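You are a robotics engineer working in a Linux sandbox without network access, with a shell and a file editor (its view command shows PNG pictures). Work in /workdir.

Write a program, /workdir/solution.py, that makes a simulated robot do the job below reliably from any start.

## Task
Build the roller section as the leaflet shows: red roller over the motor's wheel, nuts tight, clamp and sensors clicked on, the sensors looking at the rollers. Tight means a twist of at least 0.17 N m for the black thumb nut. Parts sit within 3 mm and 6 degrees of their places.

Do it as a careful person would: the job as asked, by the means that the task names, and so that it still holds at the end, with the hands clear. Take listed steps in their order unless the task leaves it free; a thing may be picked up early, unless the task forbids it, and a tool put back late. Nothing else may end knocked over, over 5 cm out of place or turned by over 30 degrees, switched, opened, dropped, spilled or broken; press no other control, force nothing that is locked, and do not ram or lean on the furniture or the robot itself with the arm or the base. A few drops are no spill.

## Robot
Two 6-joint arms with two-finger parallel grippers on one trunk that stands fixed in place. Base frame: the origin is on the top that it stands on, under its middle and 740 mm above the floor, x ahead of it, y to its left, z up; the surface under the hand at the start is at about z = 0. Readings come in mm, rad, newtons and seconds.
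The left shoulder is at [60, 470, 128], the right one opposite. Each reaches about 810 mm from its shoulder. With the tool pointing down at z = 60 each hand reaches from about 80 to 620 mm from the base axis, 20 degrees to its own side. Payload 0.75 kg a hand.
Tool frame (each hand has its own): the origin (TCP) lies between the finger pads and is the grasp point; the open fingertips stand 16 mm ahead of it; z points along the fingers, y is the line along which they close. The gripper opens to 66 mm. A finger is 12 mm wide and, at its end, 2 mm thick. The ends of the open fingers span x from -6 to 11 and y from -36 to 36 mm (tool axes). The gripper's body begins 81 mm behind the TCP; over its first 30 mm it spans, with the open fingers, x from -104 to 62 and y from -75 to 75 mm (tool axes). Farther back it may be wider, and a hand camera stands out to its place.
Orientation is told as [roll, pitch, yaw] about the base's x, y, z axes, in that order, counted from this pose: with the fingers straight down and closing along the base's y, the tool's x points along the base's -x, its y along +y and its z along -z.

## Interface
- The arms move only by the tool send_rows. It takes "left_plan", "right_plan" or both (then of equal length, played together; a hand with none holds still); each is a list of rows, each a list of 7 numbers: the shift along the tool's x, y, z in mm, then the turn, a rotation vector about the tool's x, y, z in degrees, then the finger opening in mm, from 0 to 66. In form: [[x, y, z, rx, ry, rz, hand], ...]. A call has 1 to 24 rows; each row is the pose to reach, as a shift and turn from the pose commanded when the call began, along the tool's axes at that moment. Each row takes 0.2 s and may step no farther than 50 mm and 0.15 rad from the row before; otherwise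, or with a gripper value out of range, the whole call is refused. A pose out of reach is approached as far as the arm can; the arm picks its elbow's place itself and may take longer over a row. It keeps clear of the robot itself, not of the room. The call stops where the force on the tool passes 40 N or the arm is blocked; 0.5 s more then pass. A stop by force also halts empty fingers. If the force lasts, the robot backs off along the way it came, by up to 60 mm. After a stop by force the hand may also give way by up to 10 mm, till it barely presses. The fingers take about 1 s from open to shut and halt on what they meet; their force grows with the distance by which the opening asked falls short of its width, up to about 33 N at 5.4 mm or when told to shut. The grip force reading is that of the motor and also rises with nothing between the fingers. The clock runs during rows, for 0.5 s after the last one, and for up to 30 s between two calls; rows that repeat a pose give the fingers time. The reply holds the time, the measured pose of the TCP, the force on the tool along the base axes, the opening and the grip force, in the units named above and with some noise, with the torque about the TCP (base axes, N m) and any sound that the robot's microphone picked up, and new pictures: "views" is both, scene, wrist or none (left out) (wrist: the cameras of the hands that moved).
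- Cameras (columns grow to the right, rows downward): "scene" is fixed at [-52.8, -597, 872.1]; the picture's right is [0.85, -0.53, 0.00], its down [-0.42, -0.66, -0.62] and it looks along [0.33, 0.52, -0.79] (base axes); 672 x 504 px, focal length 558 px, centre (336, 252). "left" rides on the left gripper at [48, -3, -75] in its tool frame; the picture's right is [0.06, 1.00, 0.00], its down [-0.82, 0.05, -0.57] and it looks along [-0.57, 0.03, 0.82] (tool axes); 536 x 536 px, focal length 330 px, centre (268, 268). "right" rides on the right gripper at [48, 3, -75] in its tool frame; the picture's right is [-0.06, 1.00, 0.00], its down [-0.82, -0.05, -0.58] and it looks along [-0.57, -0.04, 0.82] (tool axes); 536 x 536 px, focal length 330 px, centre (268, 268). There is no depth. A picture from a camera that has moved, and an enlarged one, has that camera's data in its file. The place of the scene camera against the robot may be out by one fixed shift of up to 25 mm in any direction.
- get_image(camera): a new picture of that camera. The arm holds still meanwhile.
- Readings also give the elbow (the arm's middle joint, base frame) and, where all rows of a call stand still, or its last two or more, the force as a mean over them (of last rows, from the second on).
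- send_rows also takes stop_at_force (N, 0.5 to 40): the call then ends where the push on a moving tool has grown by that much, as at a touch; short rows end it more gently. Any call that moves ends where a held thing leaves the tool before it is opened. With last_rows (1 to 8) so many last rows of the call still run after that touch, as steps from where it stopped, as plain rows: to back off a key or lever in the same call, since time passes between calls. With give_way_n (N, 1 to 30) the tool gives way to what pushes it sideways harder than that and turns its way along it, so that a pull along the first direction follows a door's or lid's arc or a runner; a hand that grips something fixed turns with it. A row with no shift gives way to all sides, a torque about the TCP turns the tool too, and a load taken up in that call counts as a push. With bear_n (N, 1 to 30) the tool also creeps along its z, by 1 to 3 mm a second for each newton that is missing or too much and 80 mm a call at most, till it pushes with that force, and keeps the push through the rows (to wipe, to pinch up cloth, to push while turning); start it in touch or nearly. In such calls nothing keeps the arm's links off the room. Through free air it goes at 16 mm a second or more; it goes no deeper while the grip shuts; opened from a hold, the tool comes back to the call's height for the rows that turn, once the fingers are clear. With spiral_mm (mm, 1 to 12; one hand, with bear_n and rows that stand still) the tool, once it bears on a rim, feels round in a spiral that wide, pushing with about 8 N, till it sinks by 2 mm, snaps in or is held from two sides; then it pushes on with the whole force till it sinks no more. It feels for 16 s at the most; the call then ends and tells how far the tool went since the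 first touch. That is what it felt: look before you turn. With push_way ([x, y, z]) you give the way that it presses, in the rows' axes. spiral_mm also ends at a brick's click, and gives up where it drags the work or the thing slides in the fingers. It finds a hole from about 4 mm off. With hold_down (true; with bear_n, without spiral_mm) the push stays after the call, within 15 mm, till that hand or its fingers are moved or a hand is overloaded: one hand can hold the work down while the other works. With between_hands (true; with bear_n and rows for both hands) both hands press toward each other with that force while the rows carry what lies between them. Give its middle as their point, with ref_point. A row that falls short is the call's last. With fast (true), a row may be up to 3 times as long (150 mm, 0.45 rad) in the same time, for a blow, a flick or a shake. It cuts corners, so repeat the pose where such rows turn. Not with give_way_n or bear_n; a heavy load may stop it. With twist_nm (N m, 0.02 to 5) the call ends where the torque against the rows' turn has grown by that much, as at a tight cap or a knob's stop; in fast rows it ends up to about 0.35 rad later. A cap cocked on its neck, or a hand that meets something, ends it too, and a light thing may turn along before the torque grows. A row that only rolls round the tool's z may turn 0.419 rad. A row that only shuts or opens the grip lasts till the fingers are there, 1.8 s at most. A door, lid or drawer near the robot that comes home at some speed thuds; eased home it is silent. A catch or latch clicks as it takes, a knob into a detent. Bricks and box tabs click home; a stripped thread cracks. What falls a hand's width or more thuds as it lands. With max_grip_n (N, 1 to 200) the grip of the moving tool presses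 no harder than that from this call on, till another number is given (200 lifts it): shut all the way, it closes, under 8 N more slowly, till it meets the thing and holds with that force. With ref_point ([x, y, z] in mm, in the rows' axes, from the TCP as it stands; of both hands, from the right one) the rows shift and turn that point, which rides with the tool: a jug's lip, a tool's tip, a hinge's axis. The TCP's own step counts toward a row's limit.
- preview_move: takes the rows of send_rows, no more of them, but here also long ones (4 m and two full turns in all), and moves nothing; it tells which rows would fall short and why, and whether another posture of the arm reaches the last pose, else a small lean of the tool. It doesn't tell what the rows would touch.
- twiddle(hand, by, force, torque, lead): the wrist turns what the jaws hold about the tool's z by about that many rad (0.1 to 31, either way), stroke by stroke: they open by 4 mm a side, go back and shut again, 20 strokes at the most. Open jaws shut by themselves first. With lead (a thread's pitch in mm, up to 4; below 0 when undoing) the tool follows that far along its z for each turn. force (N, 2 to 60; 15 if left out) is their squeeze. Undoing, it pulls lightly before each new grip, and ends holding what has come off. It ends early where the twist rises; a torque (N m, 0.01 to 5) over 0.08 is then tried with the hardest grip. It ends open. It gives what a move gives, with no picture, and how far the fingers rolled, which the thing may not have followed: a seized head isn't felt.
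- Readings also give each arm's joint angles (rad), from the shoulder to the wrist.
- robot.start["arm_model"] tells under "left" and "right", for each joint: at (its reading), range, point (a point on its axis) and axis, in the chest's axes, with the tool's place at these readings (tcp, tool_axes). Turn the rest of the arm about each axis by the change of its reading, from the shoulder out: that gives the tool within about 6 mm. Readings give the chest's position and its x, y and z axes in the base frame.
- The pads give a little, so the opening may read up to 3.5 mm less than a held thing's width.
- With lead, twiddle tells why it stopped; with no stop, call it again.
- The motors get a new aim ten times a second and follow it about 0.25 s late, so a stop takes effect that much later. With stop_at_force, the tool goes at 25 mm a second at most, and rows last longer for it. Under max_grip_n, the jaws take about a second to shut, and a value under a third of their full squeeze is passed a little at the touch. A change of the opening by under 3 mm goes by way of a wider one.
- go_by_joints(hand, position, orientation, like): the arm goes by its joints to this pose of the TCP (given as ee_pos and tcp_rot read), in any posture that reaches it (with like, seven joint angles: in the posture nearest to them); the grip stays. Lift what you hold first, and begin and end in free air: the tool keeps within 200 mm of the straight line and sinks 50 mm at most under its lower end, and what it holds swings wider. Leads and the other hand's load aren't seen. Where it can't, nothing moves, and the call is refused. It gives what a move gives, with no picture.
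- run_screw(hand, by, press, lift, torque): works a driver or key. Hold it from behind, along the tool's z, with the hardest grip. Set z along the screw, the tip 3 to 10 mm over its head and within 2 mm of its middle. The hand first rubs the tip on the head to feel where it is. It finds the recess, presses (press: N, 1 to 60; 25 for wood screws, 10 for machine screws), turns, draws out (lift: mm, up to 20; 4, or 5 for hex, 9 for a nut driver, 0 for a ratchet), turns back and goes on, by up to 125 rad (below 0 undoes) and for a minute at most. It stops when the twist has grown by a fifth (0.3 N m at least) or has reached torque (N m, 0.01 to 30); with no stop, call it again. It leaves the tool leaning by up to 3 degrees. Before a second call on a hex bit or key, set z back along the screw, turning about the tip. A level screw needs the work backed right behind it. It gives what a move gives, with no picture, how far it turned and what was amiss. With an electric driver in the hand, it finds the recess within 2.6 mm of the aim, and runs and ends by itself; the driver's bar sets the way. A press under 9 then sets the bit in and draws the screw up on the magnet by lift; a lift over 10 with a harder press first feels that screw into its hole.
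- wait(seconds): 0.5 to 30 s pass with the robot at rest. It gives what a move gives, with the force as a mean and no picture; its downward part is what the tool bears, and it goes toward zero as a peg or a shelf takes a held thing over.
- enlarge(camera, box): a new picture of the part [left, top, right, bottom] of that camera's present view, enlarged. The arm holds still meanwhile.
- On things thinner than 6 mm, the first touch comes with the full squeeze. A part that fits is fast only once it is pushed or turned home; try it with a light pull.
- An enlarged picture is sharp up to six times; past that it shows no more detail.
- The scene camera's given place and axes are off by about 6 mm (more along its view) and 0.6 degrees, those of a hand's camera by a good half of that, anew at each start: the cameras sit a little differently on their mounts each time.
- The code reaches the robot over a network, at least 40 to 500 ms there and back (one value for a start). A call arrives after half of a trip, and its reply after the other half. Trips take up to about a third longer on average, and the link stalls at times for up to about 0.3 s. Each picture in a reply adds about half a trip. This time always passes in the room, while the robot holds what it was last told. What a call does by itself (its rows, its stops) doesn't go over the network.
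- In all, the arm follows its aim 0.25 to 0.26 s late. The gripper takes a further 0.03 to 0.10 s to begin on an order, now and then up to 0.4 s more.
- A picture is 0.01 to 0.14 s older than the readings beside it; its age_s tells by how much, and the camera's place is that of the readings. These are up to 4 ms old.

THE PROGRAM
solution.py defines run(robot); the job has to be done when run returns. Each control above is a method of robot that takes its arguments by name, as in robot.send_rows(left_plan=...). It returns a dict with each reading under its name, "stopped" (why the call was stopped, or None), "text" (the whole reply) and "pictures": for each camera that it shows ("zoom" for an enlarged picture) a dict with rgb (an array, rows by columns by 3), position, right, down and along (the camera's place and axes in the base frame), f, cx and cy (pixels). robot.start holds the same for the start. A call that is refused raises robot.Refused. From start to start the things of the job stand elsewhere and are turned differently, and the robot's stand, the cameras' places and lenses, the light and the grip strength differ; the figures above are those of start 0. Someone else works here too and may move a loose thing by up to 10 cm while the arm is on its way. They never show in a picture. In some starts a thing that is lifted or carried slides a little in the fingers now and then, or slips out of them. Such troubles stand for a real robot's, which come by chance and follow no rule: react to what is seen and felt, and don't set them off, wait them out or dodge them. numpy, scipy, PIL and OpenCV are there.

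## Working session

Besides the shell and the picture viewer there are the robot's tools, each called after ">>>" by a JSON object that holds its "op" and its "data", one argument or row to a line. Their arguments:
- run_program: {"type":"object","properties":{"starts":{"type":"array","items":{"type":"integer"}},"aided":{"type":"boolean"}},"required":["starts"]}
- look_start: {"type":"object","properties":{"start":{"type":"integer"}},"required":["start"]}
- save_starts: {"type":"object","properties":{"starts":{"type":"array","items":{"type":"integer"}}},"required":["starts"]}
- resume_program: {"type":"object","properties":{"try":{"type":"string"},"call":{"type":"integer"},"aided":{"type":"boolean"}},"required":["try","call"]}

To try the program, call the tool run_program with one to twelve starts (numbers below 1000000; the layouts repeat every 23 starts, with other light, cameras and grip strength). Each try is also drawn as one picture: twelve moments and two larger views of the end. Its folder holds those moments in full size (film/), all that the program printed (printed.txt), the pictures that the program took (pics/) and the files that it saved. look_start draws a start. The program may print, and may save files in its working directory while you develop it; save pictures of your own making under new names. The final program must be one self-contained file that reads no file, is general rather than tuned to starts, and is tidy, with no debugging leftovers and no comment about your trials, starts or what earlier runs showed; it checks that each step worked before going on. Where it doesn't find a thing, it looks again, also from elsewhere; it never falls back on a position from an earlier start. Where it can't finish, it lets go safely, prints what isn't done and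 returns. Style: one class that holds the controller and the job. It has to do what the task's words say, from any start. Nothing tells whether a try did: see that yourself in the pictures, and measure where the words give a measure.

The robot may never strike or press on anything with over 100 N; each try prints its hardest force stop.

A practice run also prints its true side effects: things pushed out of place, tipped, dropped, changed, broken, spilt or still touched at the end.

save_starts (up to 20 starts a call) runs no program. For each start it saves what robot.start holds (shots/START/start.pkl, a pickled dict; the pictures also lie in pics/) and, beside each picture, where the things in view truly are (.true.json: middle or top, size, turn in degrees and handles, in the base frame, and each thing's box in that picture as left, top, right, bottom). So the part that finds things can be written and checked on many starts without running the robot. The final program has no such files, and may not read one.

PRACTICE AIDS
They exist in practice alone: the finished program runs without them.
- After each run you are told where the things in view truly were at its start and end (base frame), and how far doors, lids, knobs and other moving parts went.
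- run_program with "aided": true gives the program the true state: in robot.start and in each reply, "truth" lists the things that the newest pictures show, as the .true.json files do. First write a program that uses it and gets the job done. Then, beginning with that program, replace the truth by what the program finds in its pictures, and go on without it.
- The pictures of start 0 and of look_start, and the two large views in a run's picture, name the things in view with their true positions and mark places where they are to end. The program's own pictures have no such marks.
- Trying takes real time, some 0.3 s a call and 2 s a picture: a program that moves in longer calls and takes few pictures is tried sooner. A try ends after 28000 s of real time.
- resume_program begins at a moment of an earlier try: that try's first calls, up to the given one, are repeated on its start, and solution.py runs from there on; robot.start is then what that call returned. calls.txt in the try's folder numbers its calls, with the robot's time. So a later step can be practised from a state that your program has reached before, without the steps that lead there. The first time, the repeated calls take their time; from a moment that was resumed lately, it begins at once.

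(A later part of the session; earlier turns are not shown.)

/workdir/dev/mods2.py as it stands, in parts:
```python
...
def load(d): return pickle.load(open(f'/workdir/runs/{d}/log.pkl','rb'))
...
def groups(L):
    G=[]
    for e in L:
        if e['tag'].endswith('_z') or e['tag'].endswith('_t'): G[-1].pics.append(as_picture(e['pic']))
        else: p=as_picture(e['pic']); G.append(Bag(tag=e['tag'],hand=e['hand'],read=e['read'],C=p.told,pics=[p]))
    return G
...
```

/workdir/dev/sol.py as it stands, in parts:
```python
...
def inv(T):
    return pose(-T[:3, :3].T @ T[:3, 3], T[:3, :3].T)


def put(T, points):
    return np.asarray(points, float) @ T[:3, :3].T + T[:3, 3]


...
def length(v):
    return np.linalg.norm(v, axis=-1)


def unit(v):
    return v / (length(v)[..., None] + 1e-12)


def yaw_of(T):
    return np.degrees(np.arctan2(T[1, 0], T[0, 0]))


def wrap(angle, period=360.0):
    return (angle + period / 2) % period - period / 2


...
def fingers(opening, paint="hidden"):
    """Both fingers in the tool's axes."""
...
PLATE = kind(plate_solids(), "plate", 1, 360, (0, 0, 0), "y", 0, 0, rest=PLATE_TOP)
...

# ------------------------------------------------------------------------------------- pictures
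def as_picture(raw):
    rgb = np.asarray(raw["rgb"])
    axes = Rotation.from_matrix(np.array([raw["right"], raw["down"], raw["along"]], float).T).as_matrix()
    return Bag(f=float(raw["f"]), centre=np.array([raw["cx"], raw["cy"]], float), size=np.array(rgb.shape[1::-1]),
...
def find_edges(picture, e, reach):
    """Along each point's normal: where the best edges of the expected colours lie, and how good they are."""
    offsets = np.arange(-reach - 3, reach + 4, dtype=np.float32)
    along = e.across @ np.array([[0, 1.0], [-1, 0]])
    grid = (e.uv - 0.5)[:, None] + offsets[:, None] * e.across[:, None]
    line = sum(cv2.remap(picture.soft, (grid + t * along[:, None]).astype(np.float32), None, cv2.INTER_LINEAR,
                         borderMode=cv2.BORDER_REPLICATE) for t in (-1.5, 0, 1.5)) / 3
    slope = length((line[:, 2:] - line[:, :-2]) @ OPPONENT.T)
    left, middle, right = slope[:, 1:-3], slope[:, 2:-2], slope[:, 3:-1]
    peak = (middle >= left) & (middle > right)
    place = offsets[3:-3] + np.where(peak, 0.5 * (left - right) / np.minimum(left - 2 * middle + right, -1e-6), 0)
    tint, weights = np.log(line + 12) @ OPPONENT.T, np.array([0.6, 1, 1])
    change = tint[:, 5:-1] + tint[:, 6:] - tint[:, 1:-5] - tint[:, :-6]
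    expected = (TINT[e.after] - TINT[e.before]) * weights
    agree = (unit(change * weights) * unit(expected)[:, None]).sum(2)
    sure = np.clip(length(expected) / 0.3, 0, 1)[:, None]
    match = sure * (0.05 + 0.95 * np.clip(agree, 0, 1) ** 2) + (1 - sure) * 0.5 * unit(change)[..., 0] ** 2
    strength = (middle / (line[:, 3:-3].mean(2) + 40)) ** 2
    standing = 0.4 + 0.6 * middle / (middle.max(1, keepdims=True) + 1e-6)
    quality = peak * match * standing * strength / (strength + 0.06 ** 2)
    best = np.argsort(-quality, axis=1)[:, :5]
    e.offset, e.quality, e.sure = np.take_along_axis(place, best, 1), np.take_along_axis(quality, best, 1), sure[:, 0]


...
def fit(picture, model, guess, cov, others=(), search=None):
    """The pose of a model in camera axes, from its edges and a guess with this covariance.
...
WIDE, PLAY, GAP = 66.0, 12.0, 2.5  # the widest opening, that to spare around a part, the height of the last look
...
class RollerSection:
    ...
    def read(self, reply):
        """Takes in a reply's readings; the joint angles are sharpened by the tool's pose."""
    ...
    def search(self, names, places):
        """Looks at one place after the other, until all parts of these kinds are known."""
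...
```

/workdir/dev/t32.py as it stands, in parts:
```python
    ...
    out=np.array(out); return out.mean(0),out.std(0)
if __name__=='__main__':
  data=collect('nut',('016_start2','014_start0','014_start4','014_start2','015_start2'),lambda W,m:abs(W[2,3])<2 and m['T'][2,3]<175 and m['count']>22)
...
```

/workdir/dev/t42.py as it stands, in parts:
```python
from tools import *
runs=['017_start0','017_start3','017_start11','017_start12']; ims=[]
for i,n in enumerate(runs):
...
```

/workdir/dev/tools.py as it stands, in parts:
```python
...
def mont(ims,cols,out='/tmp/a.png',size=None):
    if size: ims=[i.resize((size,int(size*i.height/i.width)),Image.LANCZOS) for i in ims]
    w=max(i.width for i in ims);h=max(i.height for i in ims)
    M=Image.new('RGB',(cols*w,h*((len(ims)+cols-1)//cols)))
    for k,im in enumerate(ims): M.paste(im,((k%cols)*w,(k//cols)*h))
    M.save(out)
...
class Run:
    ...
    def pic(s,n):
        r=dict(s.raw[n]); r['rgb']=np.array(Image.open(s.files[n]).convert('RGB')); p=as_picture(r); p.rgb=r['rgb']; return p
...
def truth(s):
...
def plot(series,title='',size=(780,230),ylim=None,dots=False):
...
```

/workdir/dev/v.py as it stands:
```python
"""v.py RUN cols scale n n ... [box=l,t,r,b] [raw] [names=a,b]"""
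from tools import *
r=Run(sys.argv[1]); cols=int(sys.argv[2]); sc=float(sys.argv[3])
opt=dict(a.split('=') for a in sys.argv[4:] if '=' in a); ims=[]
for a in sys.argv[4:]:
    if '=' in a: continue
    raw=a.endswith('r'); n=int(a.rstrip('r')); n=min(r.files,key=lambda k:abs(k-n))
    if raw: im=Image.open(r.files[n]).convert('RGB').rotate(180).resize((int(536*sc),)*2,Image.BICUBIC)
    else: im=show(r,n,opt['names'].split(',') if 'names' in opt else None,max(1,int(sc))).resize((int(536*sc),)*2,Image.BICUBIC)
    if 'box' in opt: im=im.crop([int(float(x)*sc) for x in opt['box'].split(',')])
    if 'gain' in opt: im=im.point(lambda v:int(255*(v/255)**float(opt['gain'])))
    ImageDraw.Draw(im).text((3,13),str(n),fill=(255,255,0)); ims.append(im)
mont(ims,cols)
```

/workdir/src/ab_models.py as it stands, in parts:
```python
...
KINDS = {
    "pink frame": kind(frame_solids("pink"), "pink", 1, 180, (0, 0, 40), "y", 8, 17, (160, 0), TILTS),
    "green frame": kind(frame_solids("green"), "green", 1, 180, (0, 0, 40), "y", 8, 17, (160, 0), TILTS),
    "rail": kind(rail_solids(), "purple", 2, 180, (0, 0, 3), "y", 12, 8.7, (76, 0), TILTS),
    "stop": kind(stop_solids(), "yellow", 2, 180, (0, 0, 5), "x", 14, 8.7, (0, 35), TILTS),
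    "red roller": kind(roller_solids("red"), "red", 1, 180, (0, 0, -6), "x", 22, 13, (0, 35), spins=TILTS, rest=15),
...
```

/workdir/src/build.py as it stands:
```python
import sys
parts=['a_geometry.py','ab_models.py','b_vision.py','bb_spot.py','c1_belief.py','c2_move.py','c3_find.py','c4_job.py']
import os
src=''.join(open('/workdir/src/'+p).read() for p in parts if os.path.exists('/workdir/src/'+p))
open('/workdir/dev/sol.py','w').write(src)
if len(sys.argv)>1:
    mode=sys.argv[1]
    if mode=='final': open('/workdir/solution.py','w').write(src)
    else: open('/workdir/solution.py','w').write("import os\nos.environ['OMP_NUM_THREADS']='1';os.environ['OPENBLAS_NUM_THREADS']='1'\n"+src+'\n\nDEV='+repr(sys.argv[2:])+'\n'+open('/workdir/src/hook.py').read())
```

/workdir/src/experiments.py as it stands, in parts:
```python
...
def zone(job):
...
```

View /tmp/a.png

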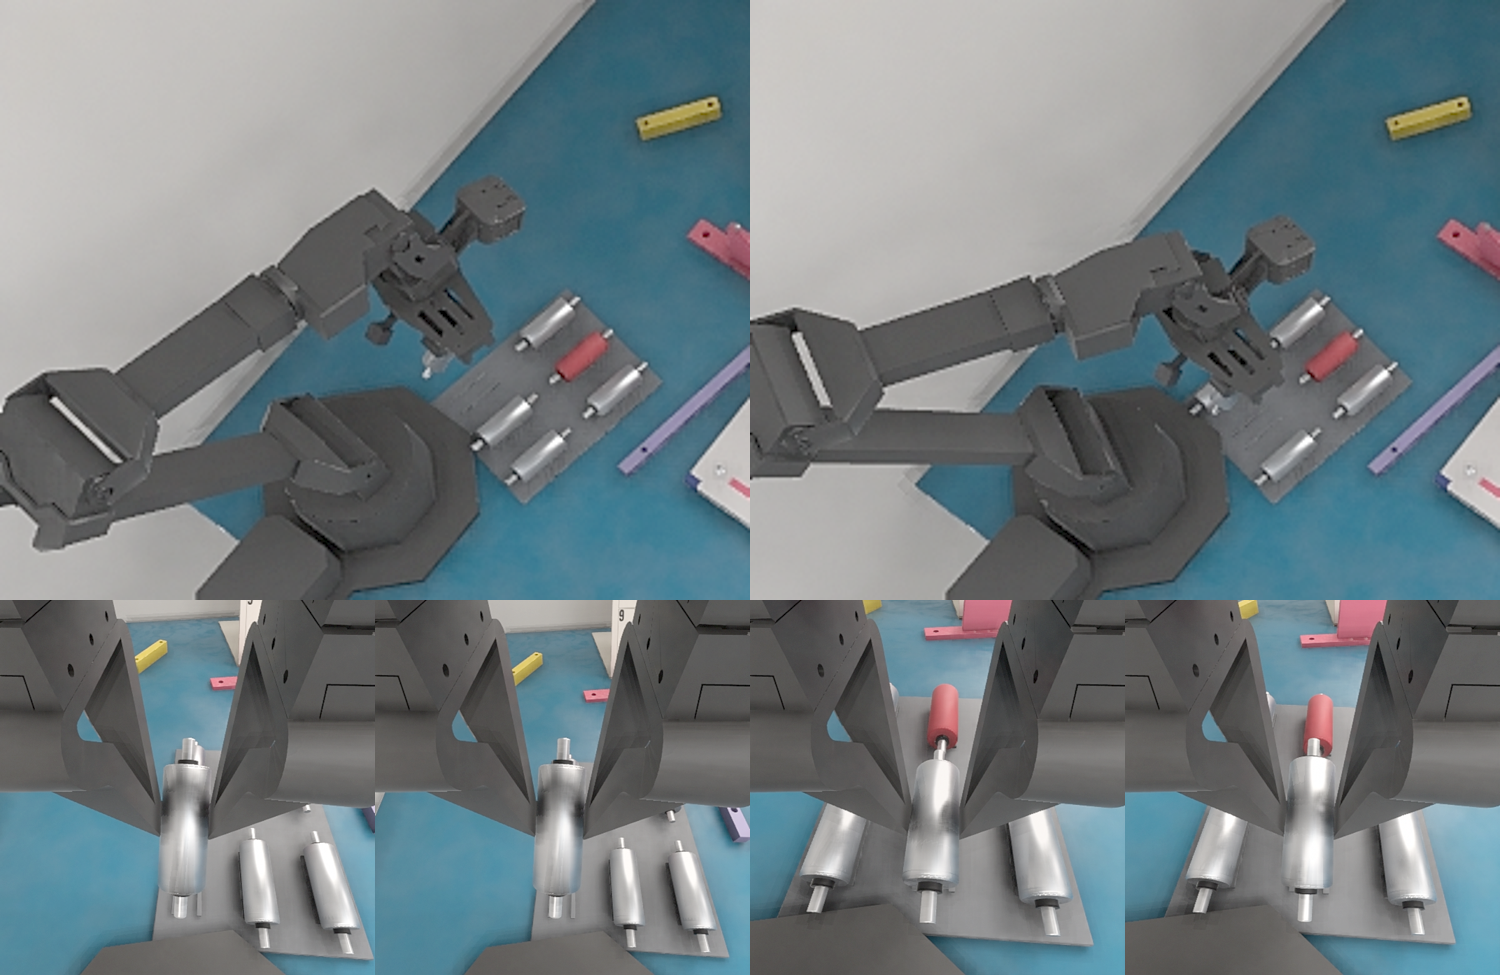

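```bash
cd /workdir/dev; cat > t44.py <<'E'
from tools import *
import re
from scipy.optimize import least_squares
Z=pickle.load(open('/workdir/runs/019_start12/zone.pkl','rb')); D=[]
base=np.array([60,-470,0.])
import collections; why=collections.Counter()
for w,az,tilt,td,yaw,z,r,Ts in Z:
    m=re.search(r'\(row (\d+): ([^;]*); short by ([\d.]+)',r['text'])
    if not m: why['none']+=1; continue
    why[m.group(2)]+=1
    if 'body' not in m.group(2): continue
    k=int(m.group(1))-1; T=Ts[k].copy(); rr=length((T[:3,3]-base)[:2]); u=unit((T[:3,3]-base)*(1,1,0))
    T[:3,3]+=u*float(m.group(3)); D.append((w,az,tilt,td,yaw,z,rr+float(m.group(3)),T))
print(why)
for d in sorted([d for d in D if d[2]==0],key=lambda d:(d[5],abs(d[4]))): print('%.0f/%.0f/%.0f:%.0f'%(d[0],d[5],d[4],d[6]),end='  ')
pickle.dump(D,open('/tmp/zone.pkl','wb'))
E
python t44.py
```

```text
Counter({"the arm would meet the robot's body": 257, 'none': 3})
28/20/-8:147  28/20/12:137  56/20/-31:164  56/20/49:163  28/20/-65:162  28/20/-70:149  28/20/79:159  56/20/93:173  28/20/-98:157  56/25/-5:136  28/25/6:145  28/25/16:151  28/25/-23:155  28/25/-46:165  28/25/46:158  56/25/-51:173  28/25/61:160  56/25/63:172  28/25/70:163  56/25/-75:176  28/25/-87:157  28/25/92:158  56/34/12:148  28/34/16:147  56/34/-16:150  56/34/-19:153  56/34/30:148  56/34/-32:156  28/34/-37:159  28/34/37:146  56/34/-40:168  28/34/42:159  28/34/43:164  28/34/-47:155  28/34/-47:165  28/34/-50:165  28/34/63:166  56/34/70:170  56/34/-81:172  28/34/-83:156  56/34/94:168  28/50/-6:133  56/50/-15:138  56/50/18:134  56/50/-26:147  56/50/26:148  56/50/-29:152  28/50/-34:152  56/50/67:166  56/50/70:165  56/50/-75:167  56/50/76:171  56/50/-77:167  56/50/-93:162  56/50/93:166  56/70/-3:126  28/70/-5:131  28/70/6:133  56/70/-9:122  28/70/17:131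  28/70/18:136  56/70/37:139  28/70/40:135  56/70/-51:156  56/70/54:155  28/70/-61:149  56/70/-61:161  28/70/64:149  56/70/70:162  28/70/-79:148  28/70/83:147  28/70/95:147  56/70/98:156  56/70/-99:158  28/100/12:127  28/100/-15:129  56/100/18:119  28/100/19:130  56/100/-19:126  56/100/23:133  28/100/37:118  56/100/-41:132  28/100/51:135  56/100/54:141  56/100/-59:147  56/100/68:146  28/100/-70:134  28/100/75:124  
```

```bash
cd /workdir/dev; sed -i 's/T\[:3,3\]+=u\*float(m.group(3)); D.append((w,az,tilt,td,yaw,z,rr+float(m.group(3)),T))/T[:3,3]+=u*2; D.append((w,az,tilt,td,yaw,z,rr+2,T))/' t44.py; python t44.py; cat > t45.py <<'E'
from tools import *
from scipy.optimize import least_squares
D=pickle.load(open('/tmp/zone.pkl','rb')); base=np.array([60,-470,0.])
W=np.array([d[0] for d in D]); T=np.array([d[7] for d in D]); az=np.array([d[1] for d in D])
def res(p,n):
    h,R=p[:2]; out=[]
    for k in range(n):
        x,y,z,c,dr=p[2+5*k:7+5*k]
        for s in (-1,1):
            P=np.einsum('nij,nj->ni',T[:,:3,:3],np.c_[x+0*W,s*(y+c*W/2),z+0*W])+T[:,:3,3]-base
            out.append(np.hypot(length(P[:,:2]),np.maximum(P[:,2]-h,0))-R-dr*(k>0))
    return np.min(out,0)
rng=np.random.default_rng(0)
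for n in (1,2,3):
    best=None
    for t in range(40):
        p=np.r_[rng.uniform(0,80),rng.uniform(100,140),np.concatenate([[rng.uniform(-10,50),rng.uniform(0,50),rng.uniform(-100,0),rng.uniform(0,1),0] for k in range(n)])]
        f=least_squares(lambda p:np.r_[res(p,n),0.01*p[6::5]],p,loss='soft_l1',max_nfev=60)
        if best is None or f.cost<best.cost: best=f
    e=res(best.x,n); print(n,best.x,e.std(),np.percentile(e,[0,5,50,95,100]),np.corrcoef(e,az)[0,1])
E
python t45.py
```

```text
Counter({"the arm would meet the robot's body": 257, 'none': 3})
28/20/-8:146  28/20/12:134  56/20/-31:162  56/20/49:162  28/20/-65:158  28/20/-70:146  28/20/79:154  56/20/93:170  28/20/-98:154  56/25/-5:134  28/25/6:142  28/25/16:146  28/25/-23:154  28/25/-46:162  28/25/46:154  56/25/-51:170  28/25/61:158  56/25/63:170  28/25/70:162  56/25/-75:174  28/25/-87:154  28/25/92:154  56/34/12:146  28/34/16:146  56/34/-16:146  56/34/-19:150  56/34/30:146  56/34/-32:154  28/34/-37:158  28/34/37:142  56/34/-40:166  28/34/42:154  28/34/43:162  28/34/-47:150  28/34/-47:162  28/34/-50:162  28/34/63:162  56/34/70:166  56/34/-81:170  28/34/-83:154  56/34/94:166  28/50/-6:130  56/50/-15:134  56/50/18:130  56/50/-26:146  56/50/26:146  56/50/-29:150  28/50/-34:150  56/50/67:162  56/50/70:162  56/50/-75:166  56/50/76:170  56/50/-77:166  56/50/-93:158  56/50/93:162  56/70/-3:122  28/70/-5:130  28/70/6:130  56/70/-9:118  28/70/17:130  28/70/18:134  56/70/37:138  28/70/40:134  56/70/-51:154  56/70/54:154  28/70/-61:146  56/70/-61:158  28/70/64:146  56/70/70:158  28/70/-79:146  28/70/83:142  28/70/95:142  56/70/98:154  56/70/-99:154  28/100/12:122  28/100/-15:126  56/100/18:114  28/100/19:126  56/100/-19:122  56/100/23:130  28/100/37:114  56/100/-41:130  28/100/51:130  56/100/54:138  56/100/-59:146  56/100/68:142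  28/100/-70:130  28/100/75:122  1 [ 54.58 127.28  12.55  12.98 -36.49   1.01   0.  ] 5.521536568032116 [-18.81  -9.65   0.03   7.94  19.1 ] -0.11253089280480895
2 [ 53.84 124.97  18.25  19.5  -52.33   1.03  -0.     9.67   4.   -16.53   1.19  -3.3 ] 5.154084837762482 [-25.61  -9.79  -0.06   5.94  12.98] -0.15628058079287507
3 [ 56.91 130.64  15.68  12.72 -64.84   1.15   0.    11.27  15.99 -34.64   0.93  -6.8   23.37 -15.39  -7.64   2.1  -24.34] 5.076435200920382 [-26.68  -9.21   0.05   6.44  13.08] -0.1399176508033747
```

```bash
cd /workdir/dev; tail -24 ../runs/019_start12/dev.txt | cut -c1-200 | grep -v "roller\|sensor"; cat >> t45.py <<'E'
    if n==1:
        mont([plot([(az,e)],'res vs az',(900,300),dots=True),plot([([d[4] for d in D],e)],'res vs yaw',(900,300),dots=True)],2); break
E
python t45.py
```

```text
left errors [ 0.18  0.42 -0.02  0.84 -3.24 -1.35] [ 0.18 -0.28  0.04  0.03 -0.04  0.02] [-0.04 -0.06 -0.05  0.08] mount [-2.24 2.58 -8.62 | -0.21 -0.02 0.41] drag [[-2.1, 0.7, 1.9, -0.4, -0.7, -1.0], 
right errors [-1.33 -0.07  0.04  1.05 -0.07 -2.84] [ 0.05 -0.04 -0.01  0.02  0.05  0.  ] [-0.01  0.06 -0.05  0.08] mount [-0.65 -0.97 2.54 | 0.07 -0.08 0.26] drag [[0.3, 3.1, -1.4, -1.5, 0.4, -0.5], [
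plate [312.54 36.66 16.01 | -0.00 0.00 -90.83]
pink frame True [480.43 208.05 0.91 | 0.03 -0.09 89.38] 
green frame True [484.40 -160.62 0.27 | -0.12 -0.13 89.27] 
rail True [330.81 262.37 0.15 | 0.02 0.01 170.58] 
rail True [300.58 -203.00 -0.07 | -0.01 -0.07 164.17] 
stop True [572.49 470.03 0.44 | 0.08 -0.19 53.75] 
stop True [585.15 -301.07 0.64 | -0.26 0.06 87.84] 
clamp True [223.03 -315.05 0.28 | 0.06 0.12 88.66] 
motor True [125.28 -280.77 0.51 | 0.01 0.09 -57.92] 
nut True [379.30 -430.89 0.06 | -0.01 -0.00 7.83] 
nut True [341.35 -272.35 0.03 | 0.01 -0.01 19.03] 
nut True [365.38 -337.36 0.08 | -0.05 0.01 -2.07] 
nut True [398.14 -277.96 0.05 | -0.01 0.02 22.35] 
calls 129 t 327.6 cpu 44.172023514
1 [ 54.58 127.28  12.55  12.98 -36.49   1.01   0.  ] 5.521536568032116 [-18.81  -9.65   0.03   7.94  19.1 ] -0.11253089280480895
```

View /tmp/a.png

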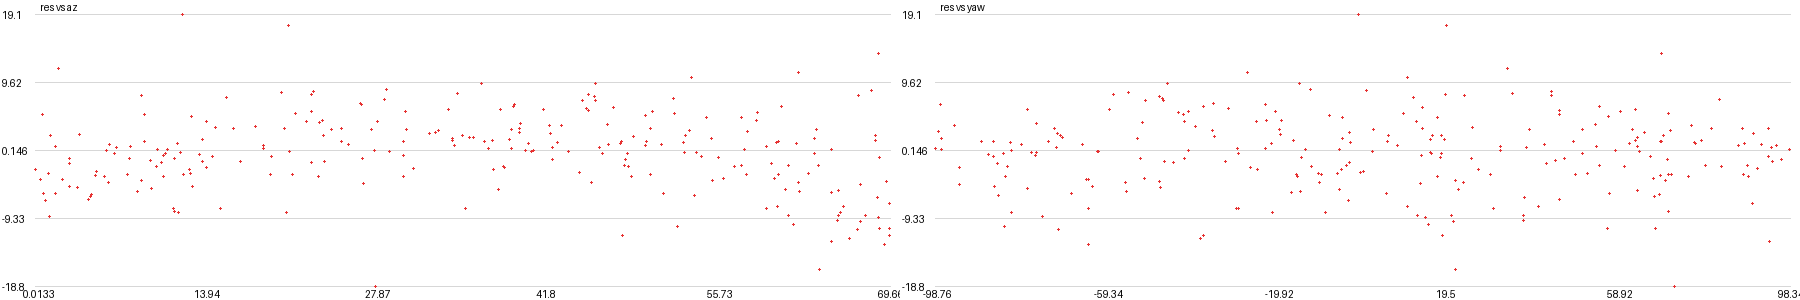

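```bash
cd /workdir/dev; cat > t46.py <<'E'
from tools import *
def gap(T,w):
    P=put(T,[(12.5,s*(13+w/2),-36.5) for s in (-1,1)]); b=np.array([60,470*np.sign(T[1,3])])
    return np.hypot(length(P[:,:2]-b),np.maximum(P[:,2]-54.6,0)).min()-127.3
for s in range(23):
    out=[]
    for n,T in truth(s):
        b=np.array([60,470*np.sign(T[1,3])]); d=T[:2,3]-b; r=length(d); az=np.degrees(np.arctan2(d[1],d[0])); k=KINDS[n]
        g=max(gap(T@t@G,k.width+PLAY) for t in k.turns for G in k.grasps if (T@t@G)[2,2]<-0.98)
        near=length(put(T,k.model.corners)[:,:2]-b).min()
        if g<22: out.append('%s r%.0f az%.0f rel%.0f gap%.0f near%.0f'%(n[:6],r,az,wrap(yaw_of(T)-az,180),g,near))
    print(s,' | '.join(out))
E
python t46.py
```

```text
0 
1 
2 
3 
4 
5 
6 
7 
8 clamp r139 az10 rel68 gap-19 near116
9 clamp r151 az14 rel71 gap-9 near127
10 steel  r142 az-13 rel-64 gap15 near105 | clamp r133 az58 rel4 gap19 near125
11 
12 
13 clamp r151 az31 rel61 gap-3 near128
14 clamp r159 az22 rel55 gap8 near137
15 
16 steel  r137 az0 rel-86 gap21 near97
17 steel  r148 az-36 rel-30 gap7 near126 | clamp r141 az36 rel47 gap-4 near120
18 
19 
20 clamp r182 az11 rel-84 gap17 near160
21 
22 steel  r142 az-35 rel-44 gap7 near115
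```

```bash
cd /workdir/src; python - <<'E'
s=open('b_vision.py').read()
s=s.replace("np.array([0.6, 1, 1])","np.array([SHADE, 1, 1])").replace("# ------------------------------------------------------------------------------------- pictures\n","# ------------------------------------------------------------------------------------- pictures\nSHADE = 0.6\nSURE = 0.3\n").replace("length(expected) / 0.3","length(expected) / SURE")
open('b_vision.py','w').write(s)
E
python build.py; cd ../dev; cat > t47.py <<'E'
from tools import *
import sol,collections
def scene_of(m):
    view=inv(m['camera'])
    return [(fingers(round(m['width']*2)/2),inv(m['mount']))]+[(KINDS[a].model,view@T) for a,T,mo,me in m['things'] if not me]+([(PLATE.model,view@m['plate'])] if m['name']!='plate' else [])
def episodes(runs):
    E=[]
    for name in runs:
        r=Run(name); cur=None
        for m in r.meas:
            if m['wide']:
                if cur is None or cur[0][1]['name']!=m['name']: cur=[]; E.append(cur)
                cur.append((r,m))
            elif m['held'] is None: cur=None
    return [[(r.pic(m['n'][0]),m) for r,m in e[:5]] for e in E if len(e)>=3]
if __name__=='__main__':
  E=episodes(['017_start0','017_start3','017_start11','017_start12','017_start13'])
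  for sh,su in eval(sys.argv[1]):
    sol.SHADE=sh; sol.SURE=su; R=collections.defaultdict(list)
    for e in E:
        m0=e[0][1]; k=KINDS[m0['name']]; P=[]; S=[]
        for p,m in e:
            f=fit(p,k.model,m['guess'],m['S'],scene_of(m)); P.append(put(inv(m0['guess'])@f.T,k.pegs)); S.append(f.support)
        P=np.array(P); d=P-np.median(P,0)
        R[m0['name']].append((np.mean(S),np.min(S),*np.sqrt((d**2).mean((0,1)))))
    print('SHADE',sh,su)
    for n in R: a=np.array(R[n]); print('  %12s'%n,len(a),'sup %.2f min %.2f'%(a[:,0].mean(),a[:,1].min()),'rms',np.sqrt((a[:,2:]**2).mean(0)),'med',np.median(a[:,2:],0))
E
(python t47.py "[(0.6,0.3)]" > /tmp/o1 &  python t47.py "[(0.3,0.2)]" > /tmp/o2; wait); cat /tmp/o1 /tmp/o2
```

```text
SHADE 0.6 0.3
         motor 9 sup 0.73 min 0.62 rms [0.63 0.38 1.07] med [0.42 0.37 0.96]
         clamp 4 sup 0.92 min 0.78 rms [0.23 0.12 0.79] med [0.24 0.12 0.49]
   green frame 4 sup 0.87 min 0.72 rms [1.13 0.29 2.34] med [0.81 0.28 0.83]
    pink frame 5 sup 0.82 min 0.60 rms [1.23 0.2  3.06] med [1.19 0.19 2.06]
           nut 20 sup 0.74 min 0.55 rms [0.32 0.13 0.59] med [0.29 0.08 0.34]
  steel roller 17 sup 0.72 min 0.57 rms [0.07 0.24 0.51] med [0.04 0.06 0.28]
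    red roller 4 sup 0.89 min 0.80 rms [0.04 0.12 0.28] med [0.03 0.06 0.26]
          rail 11 sup 0.80 min 0.50 rms [1.09 0.11 1.26] med [0.21 0.05 0.34]
          stop 8 sup 0.81 min 0.48 rms [0.08 0.17 0.4 ] med [0.05 0.06 0.15]
        sensor 10 sup 0.87 min 0.81 rms [0.05 0.09 0.2 ] med [0.04 0.06 0.06]
SHADE 0.3 0.2
         motor 9 sup 0.77 min 0.64 rms [0.41 0.27 0.86] med [0.42 0.25 0.62]
         clamp 4 sup 0.93 min 0.86 rms [0.22 0.12 0.73] med [0.22 0.12 0.49]
   green frame 4 sup 0.93 min 0.88 rms [0.75 0.29 0.73] med [0.19 0.27 0.51]
    pink frame 5 sup 0.87 min 0.73 rms [0.95 0.15 2.96] med [0.44 0.15 0.91]
           nut 20 sup 0.76 min 0.62 rms [0.28 0.14 0.62] med [0.25 0.08 0.34]
  steel roller 17 sup 0.75 min 0.62 rms [0.07 0.24 0.52] med [0.04 0.06 0.29]
    red roller 4 sup 0.91 min 0.84 rms [0.04 0.12 0.3 ] med [0.03 0.06 0.3 ]
          rail 11 sup 0.89 min 0.75 rms [0.66 0.08 0.53] med [0.24 0.06 0.32]
          stop 8 sup 0.81 min 0.50 rms [0.09 0.12 0.3 ] med [0.08 0.05 0.16]
        sensor 10 sup 0.87 min 0.78 rms [0.05 0.08 0.21] med [0.05 0.06 0.07]
```

```bash
cd /workdir/dev; (python t47.py "[(0.2,0.15)]" > /tmp/o1 &  python t47.py "[(0.12,0.1)]" > /tmp/o2; wait); cat /tmp/o1 /tmp/o2; python v.py 017_start0 3 1 251 253 270 209 211 236
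```

```text
SHADE 0.2 0.15
         motor 9 sup 0.79 min 0.70 rms [0.52 0.2  0.97] med [0.33 0.18 0.71]
         clamp 4 sup 0.93 min 0.85 rms [0.2  0.1  0.65] med [0.2  0.09 0.49]
   green frame 4 sup 0.93 min 0.89 rms [0.75 0.29 0.73] med [0.19 0.28 0.51]
    pink frame 5 sup 0.88 min 0.76 rms [0.9  0.14 2.66] med [0.41 0.15 0.87]
           nut 20 sup 0.77 min 0.66 rms [0.31 0.14 0.69] med [0.28 0.07 0.3 ]
  steel roller 17 sup 0.76 min 0.63 rms [0.09 0.26 0.55] med [0.05 0.08 0.29]
    red roller 4 sup 0.91 min 0.85 rms [0.04 0.12 0.3 ] med [0.03 0.07 0.3 ]
          rail 11 sup 0.91 min 0.79 rms [0.61 0.08 0.48] med [0.23 0.06 0.31]
          stop 8 sup 0.81 min 0.49 rms [0.1  0.23 0.42] med [0.09 0.05 0.16]
        sensor 10 sup 0.87 min 0.78 rms [0.05 0.08 0.2 ] med [0.05 0.06 0.07]
SHADE 0.12 0.1
         motor 9 sup 0.83 min 0.71 rms [0.43 0.18 0.94] med [0.27 0.16 0.44]
         clamp 4 sup 0.93 min 0.86 rms [0.2  0.09 0.66] med [0.2  0.08 0.48]
   green frame 4 sup 0.93 min 0.89 rms [0.75 0.28 0.73] med [0.19 0.27 0.51]
    pink frame 5 sup 0.88 min 0.76 rms [0.89 0.14 2.64] med [0.42 0.15 0.88]
           nut 20 sup 0.77 min 0.68 rms [0.3  0.14 0.67] med [0.28 0.07 0.3 ]
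  steel roller 17 sup 0.75 min 0.63 rms [0.09 0.26 0.56] med [0.06 0.12 0.35]
    red roller 4 sup 0.90 min 0.84 rms [0.04 0.12 0.28] med [0.02 0.07 0.26]
          rail 11 sup 0.88 min 0.79 rms [0.73 0.08 0.52] med [0.23 0.07 0.35]
          stop 8 sup 0.81 min 0.51 rms [0.1  0.19 0.49] med [0.1  0.05 0.16]
        sensor 10 sup 0.88 min 0.78 rms [0.05 0.08 0.21] med [0.05 0.06 0.07]
```

View /tmp/a.png

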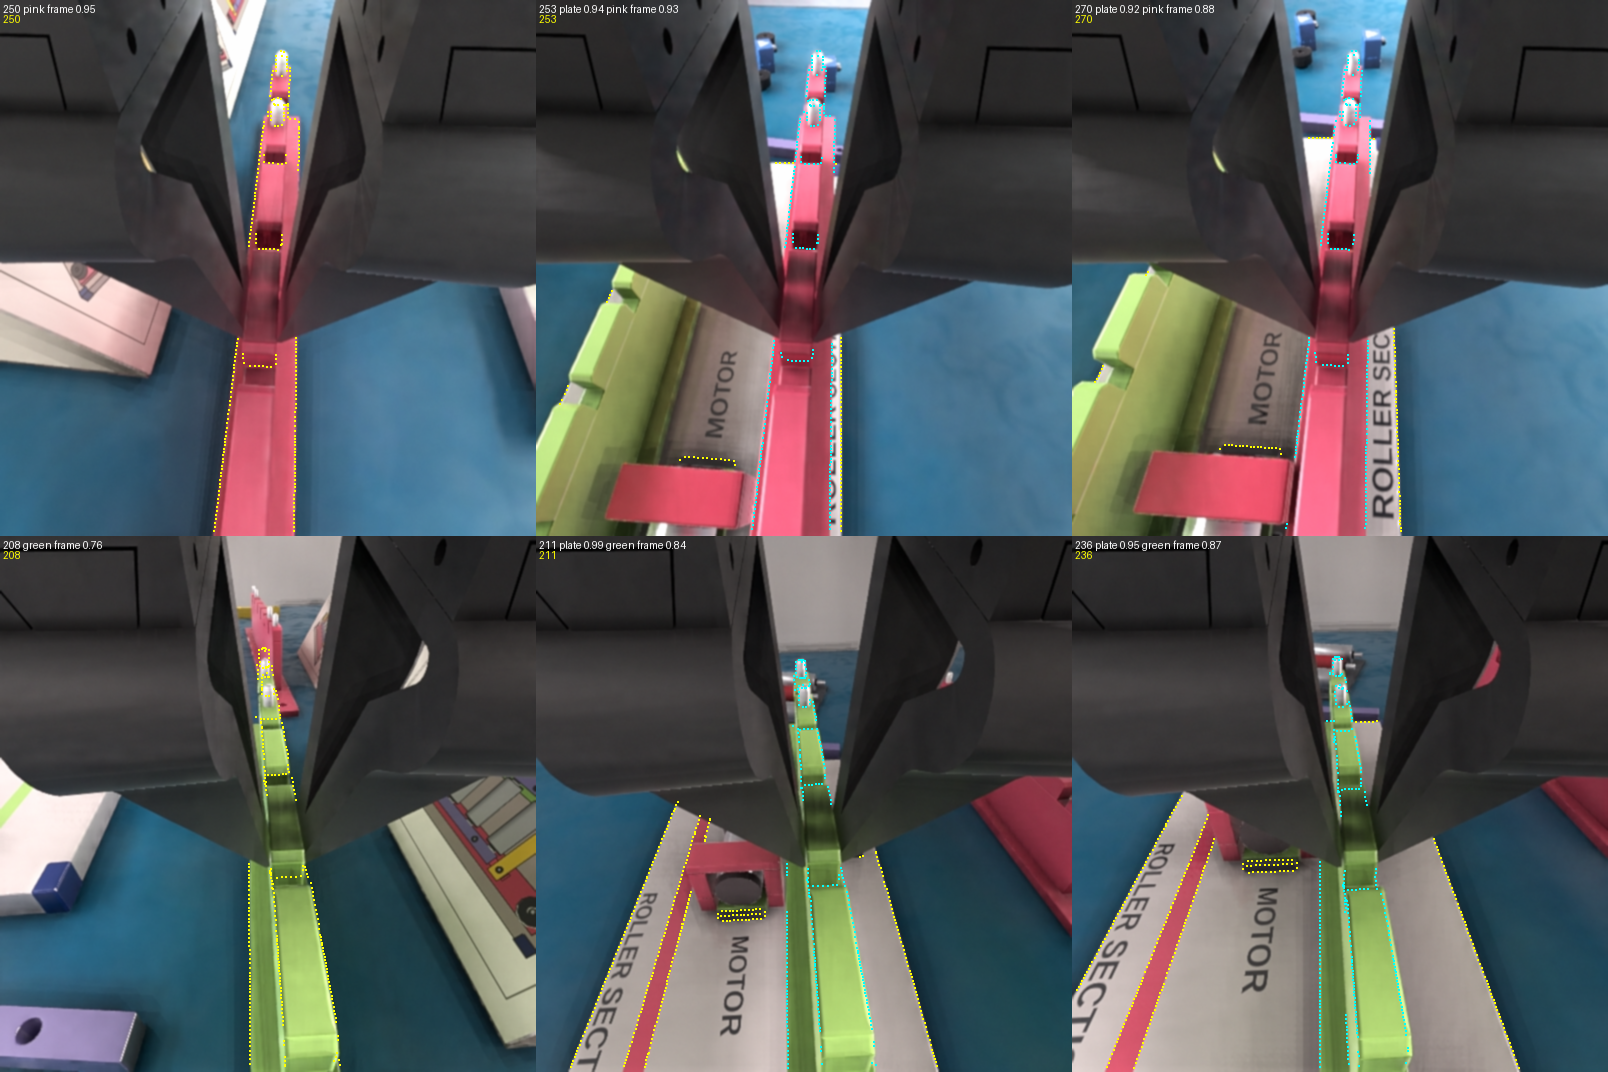

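```bash
cd /workdir/dev; cat > st.py <<'E'
"""per step: calls, insertion attempts (servo count), errors"""
import re,sys,glob
for d in sorted(glob.glob('/workdir/runs/%s*'%sys.argv[1])):
    t=open(d+'/dev.txt').read(); parts=re.split(r'==== step ',t)[1:]; out=[]
    for p in parts:
        k=p.split()[0]; ins=p.split(' insert ')[1:]
        tries=[len(re.findall(r'servo[^\n]*\n#\d+ t=\d+ cpu=\d+ dip \w+ \d',i.split(' pick ')[0])) for i in ins]
        out.append('%s:%s%s%s'%(k,'+'.join(map(str,tries)),'R'*len(re.findall(r' set_down ',p)),'!'*p.count('!!')))
    m=re.search(r'calls (\d+) t ([\d.]+)',t)
    print(d.split('/')[-1],' '.join(out),m.groups() if m else '')
    if len(sys.argv)>2:
        for p in parts:
            for l in p.split('\n'):
                if '!!' in l or 'reach' in l or 'stopped' in l or 'Traceback' in l or 'thud' in l or 'pop' in l: print('     ',p.split()[0],l.strip()[:150])
E
python st.py 017
```

```text
017_start0 0:2R 1:1R 2:1! 3:1 4:1! 5:1! 6:1R 7:1R 8:1 9:1 10:1 11:1 12:1 13:1 14:1 15:1 16:1 17:1 18:1 19:1R ('1350', '2394.7')
017_start11 0:9+6RR! 1:1R 2:1 3:1 4:1 5:1 6:1R! 7:1R! 8:1 9:1 10:1 11:1 12:1 13:1 14:1 15:9+9+9RR!!! 16:1R 17:1 18:1 19:1R ('2135', '3570.8')
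017_start12 0:3R 1:1R 2:2 3:1 4:1! 5:1 6:1R! 7:1R! 8:1 9:0+4R! 10:1 11:0+1R! 12:1 13:1 14:1 15:1 16:1 17:1R 18:1 19:1R ('1536', '2866.2')
017_start13 0:9+1RR!! 1:!!! 2:!!! 3:1 4:2!! 5:1 6:1R 7:1R 15:3 18:1 19:1R ('1464', '2421.7')
017_start3 0:9+9+9RRR!!! 1:1RR 2:1 3:2 4:1 5:1 6:1R 7:1R! 8:1 9:!!! 10:2!! 11:!!! 12:!!! 13:1 14:3 15:6 16:1 17:1 18:1 19:1R ('2539', '4875.5')
017_start8 0:3R 1:!!! 2:3+9R!!! 3:9+9+2RRR!!! 4:9+9R! 5:0+0+0RR!!! 6:9+9+9RRRR!!! 7:9+3RR!! 15:1! 18:1 19:9+9+9RRRR!!! ('3112', '4938.6')
```

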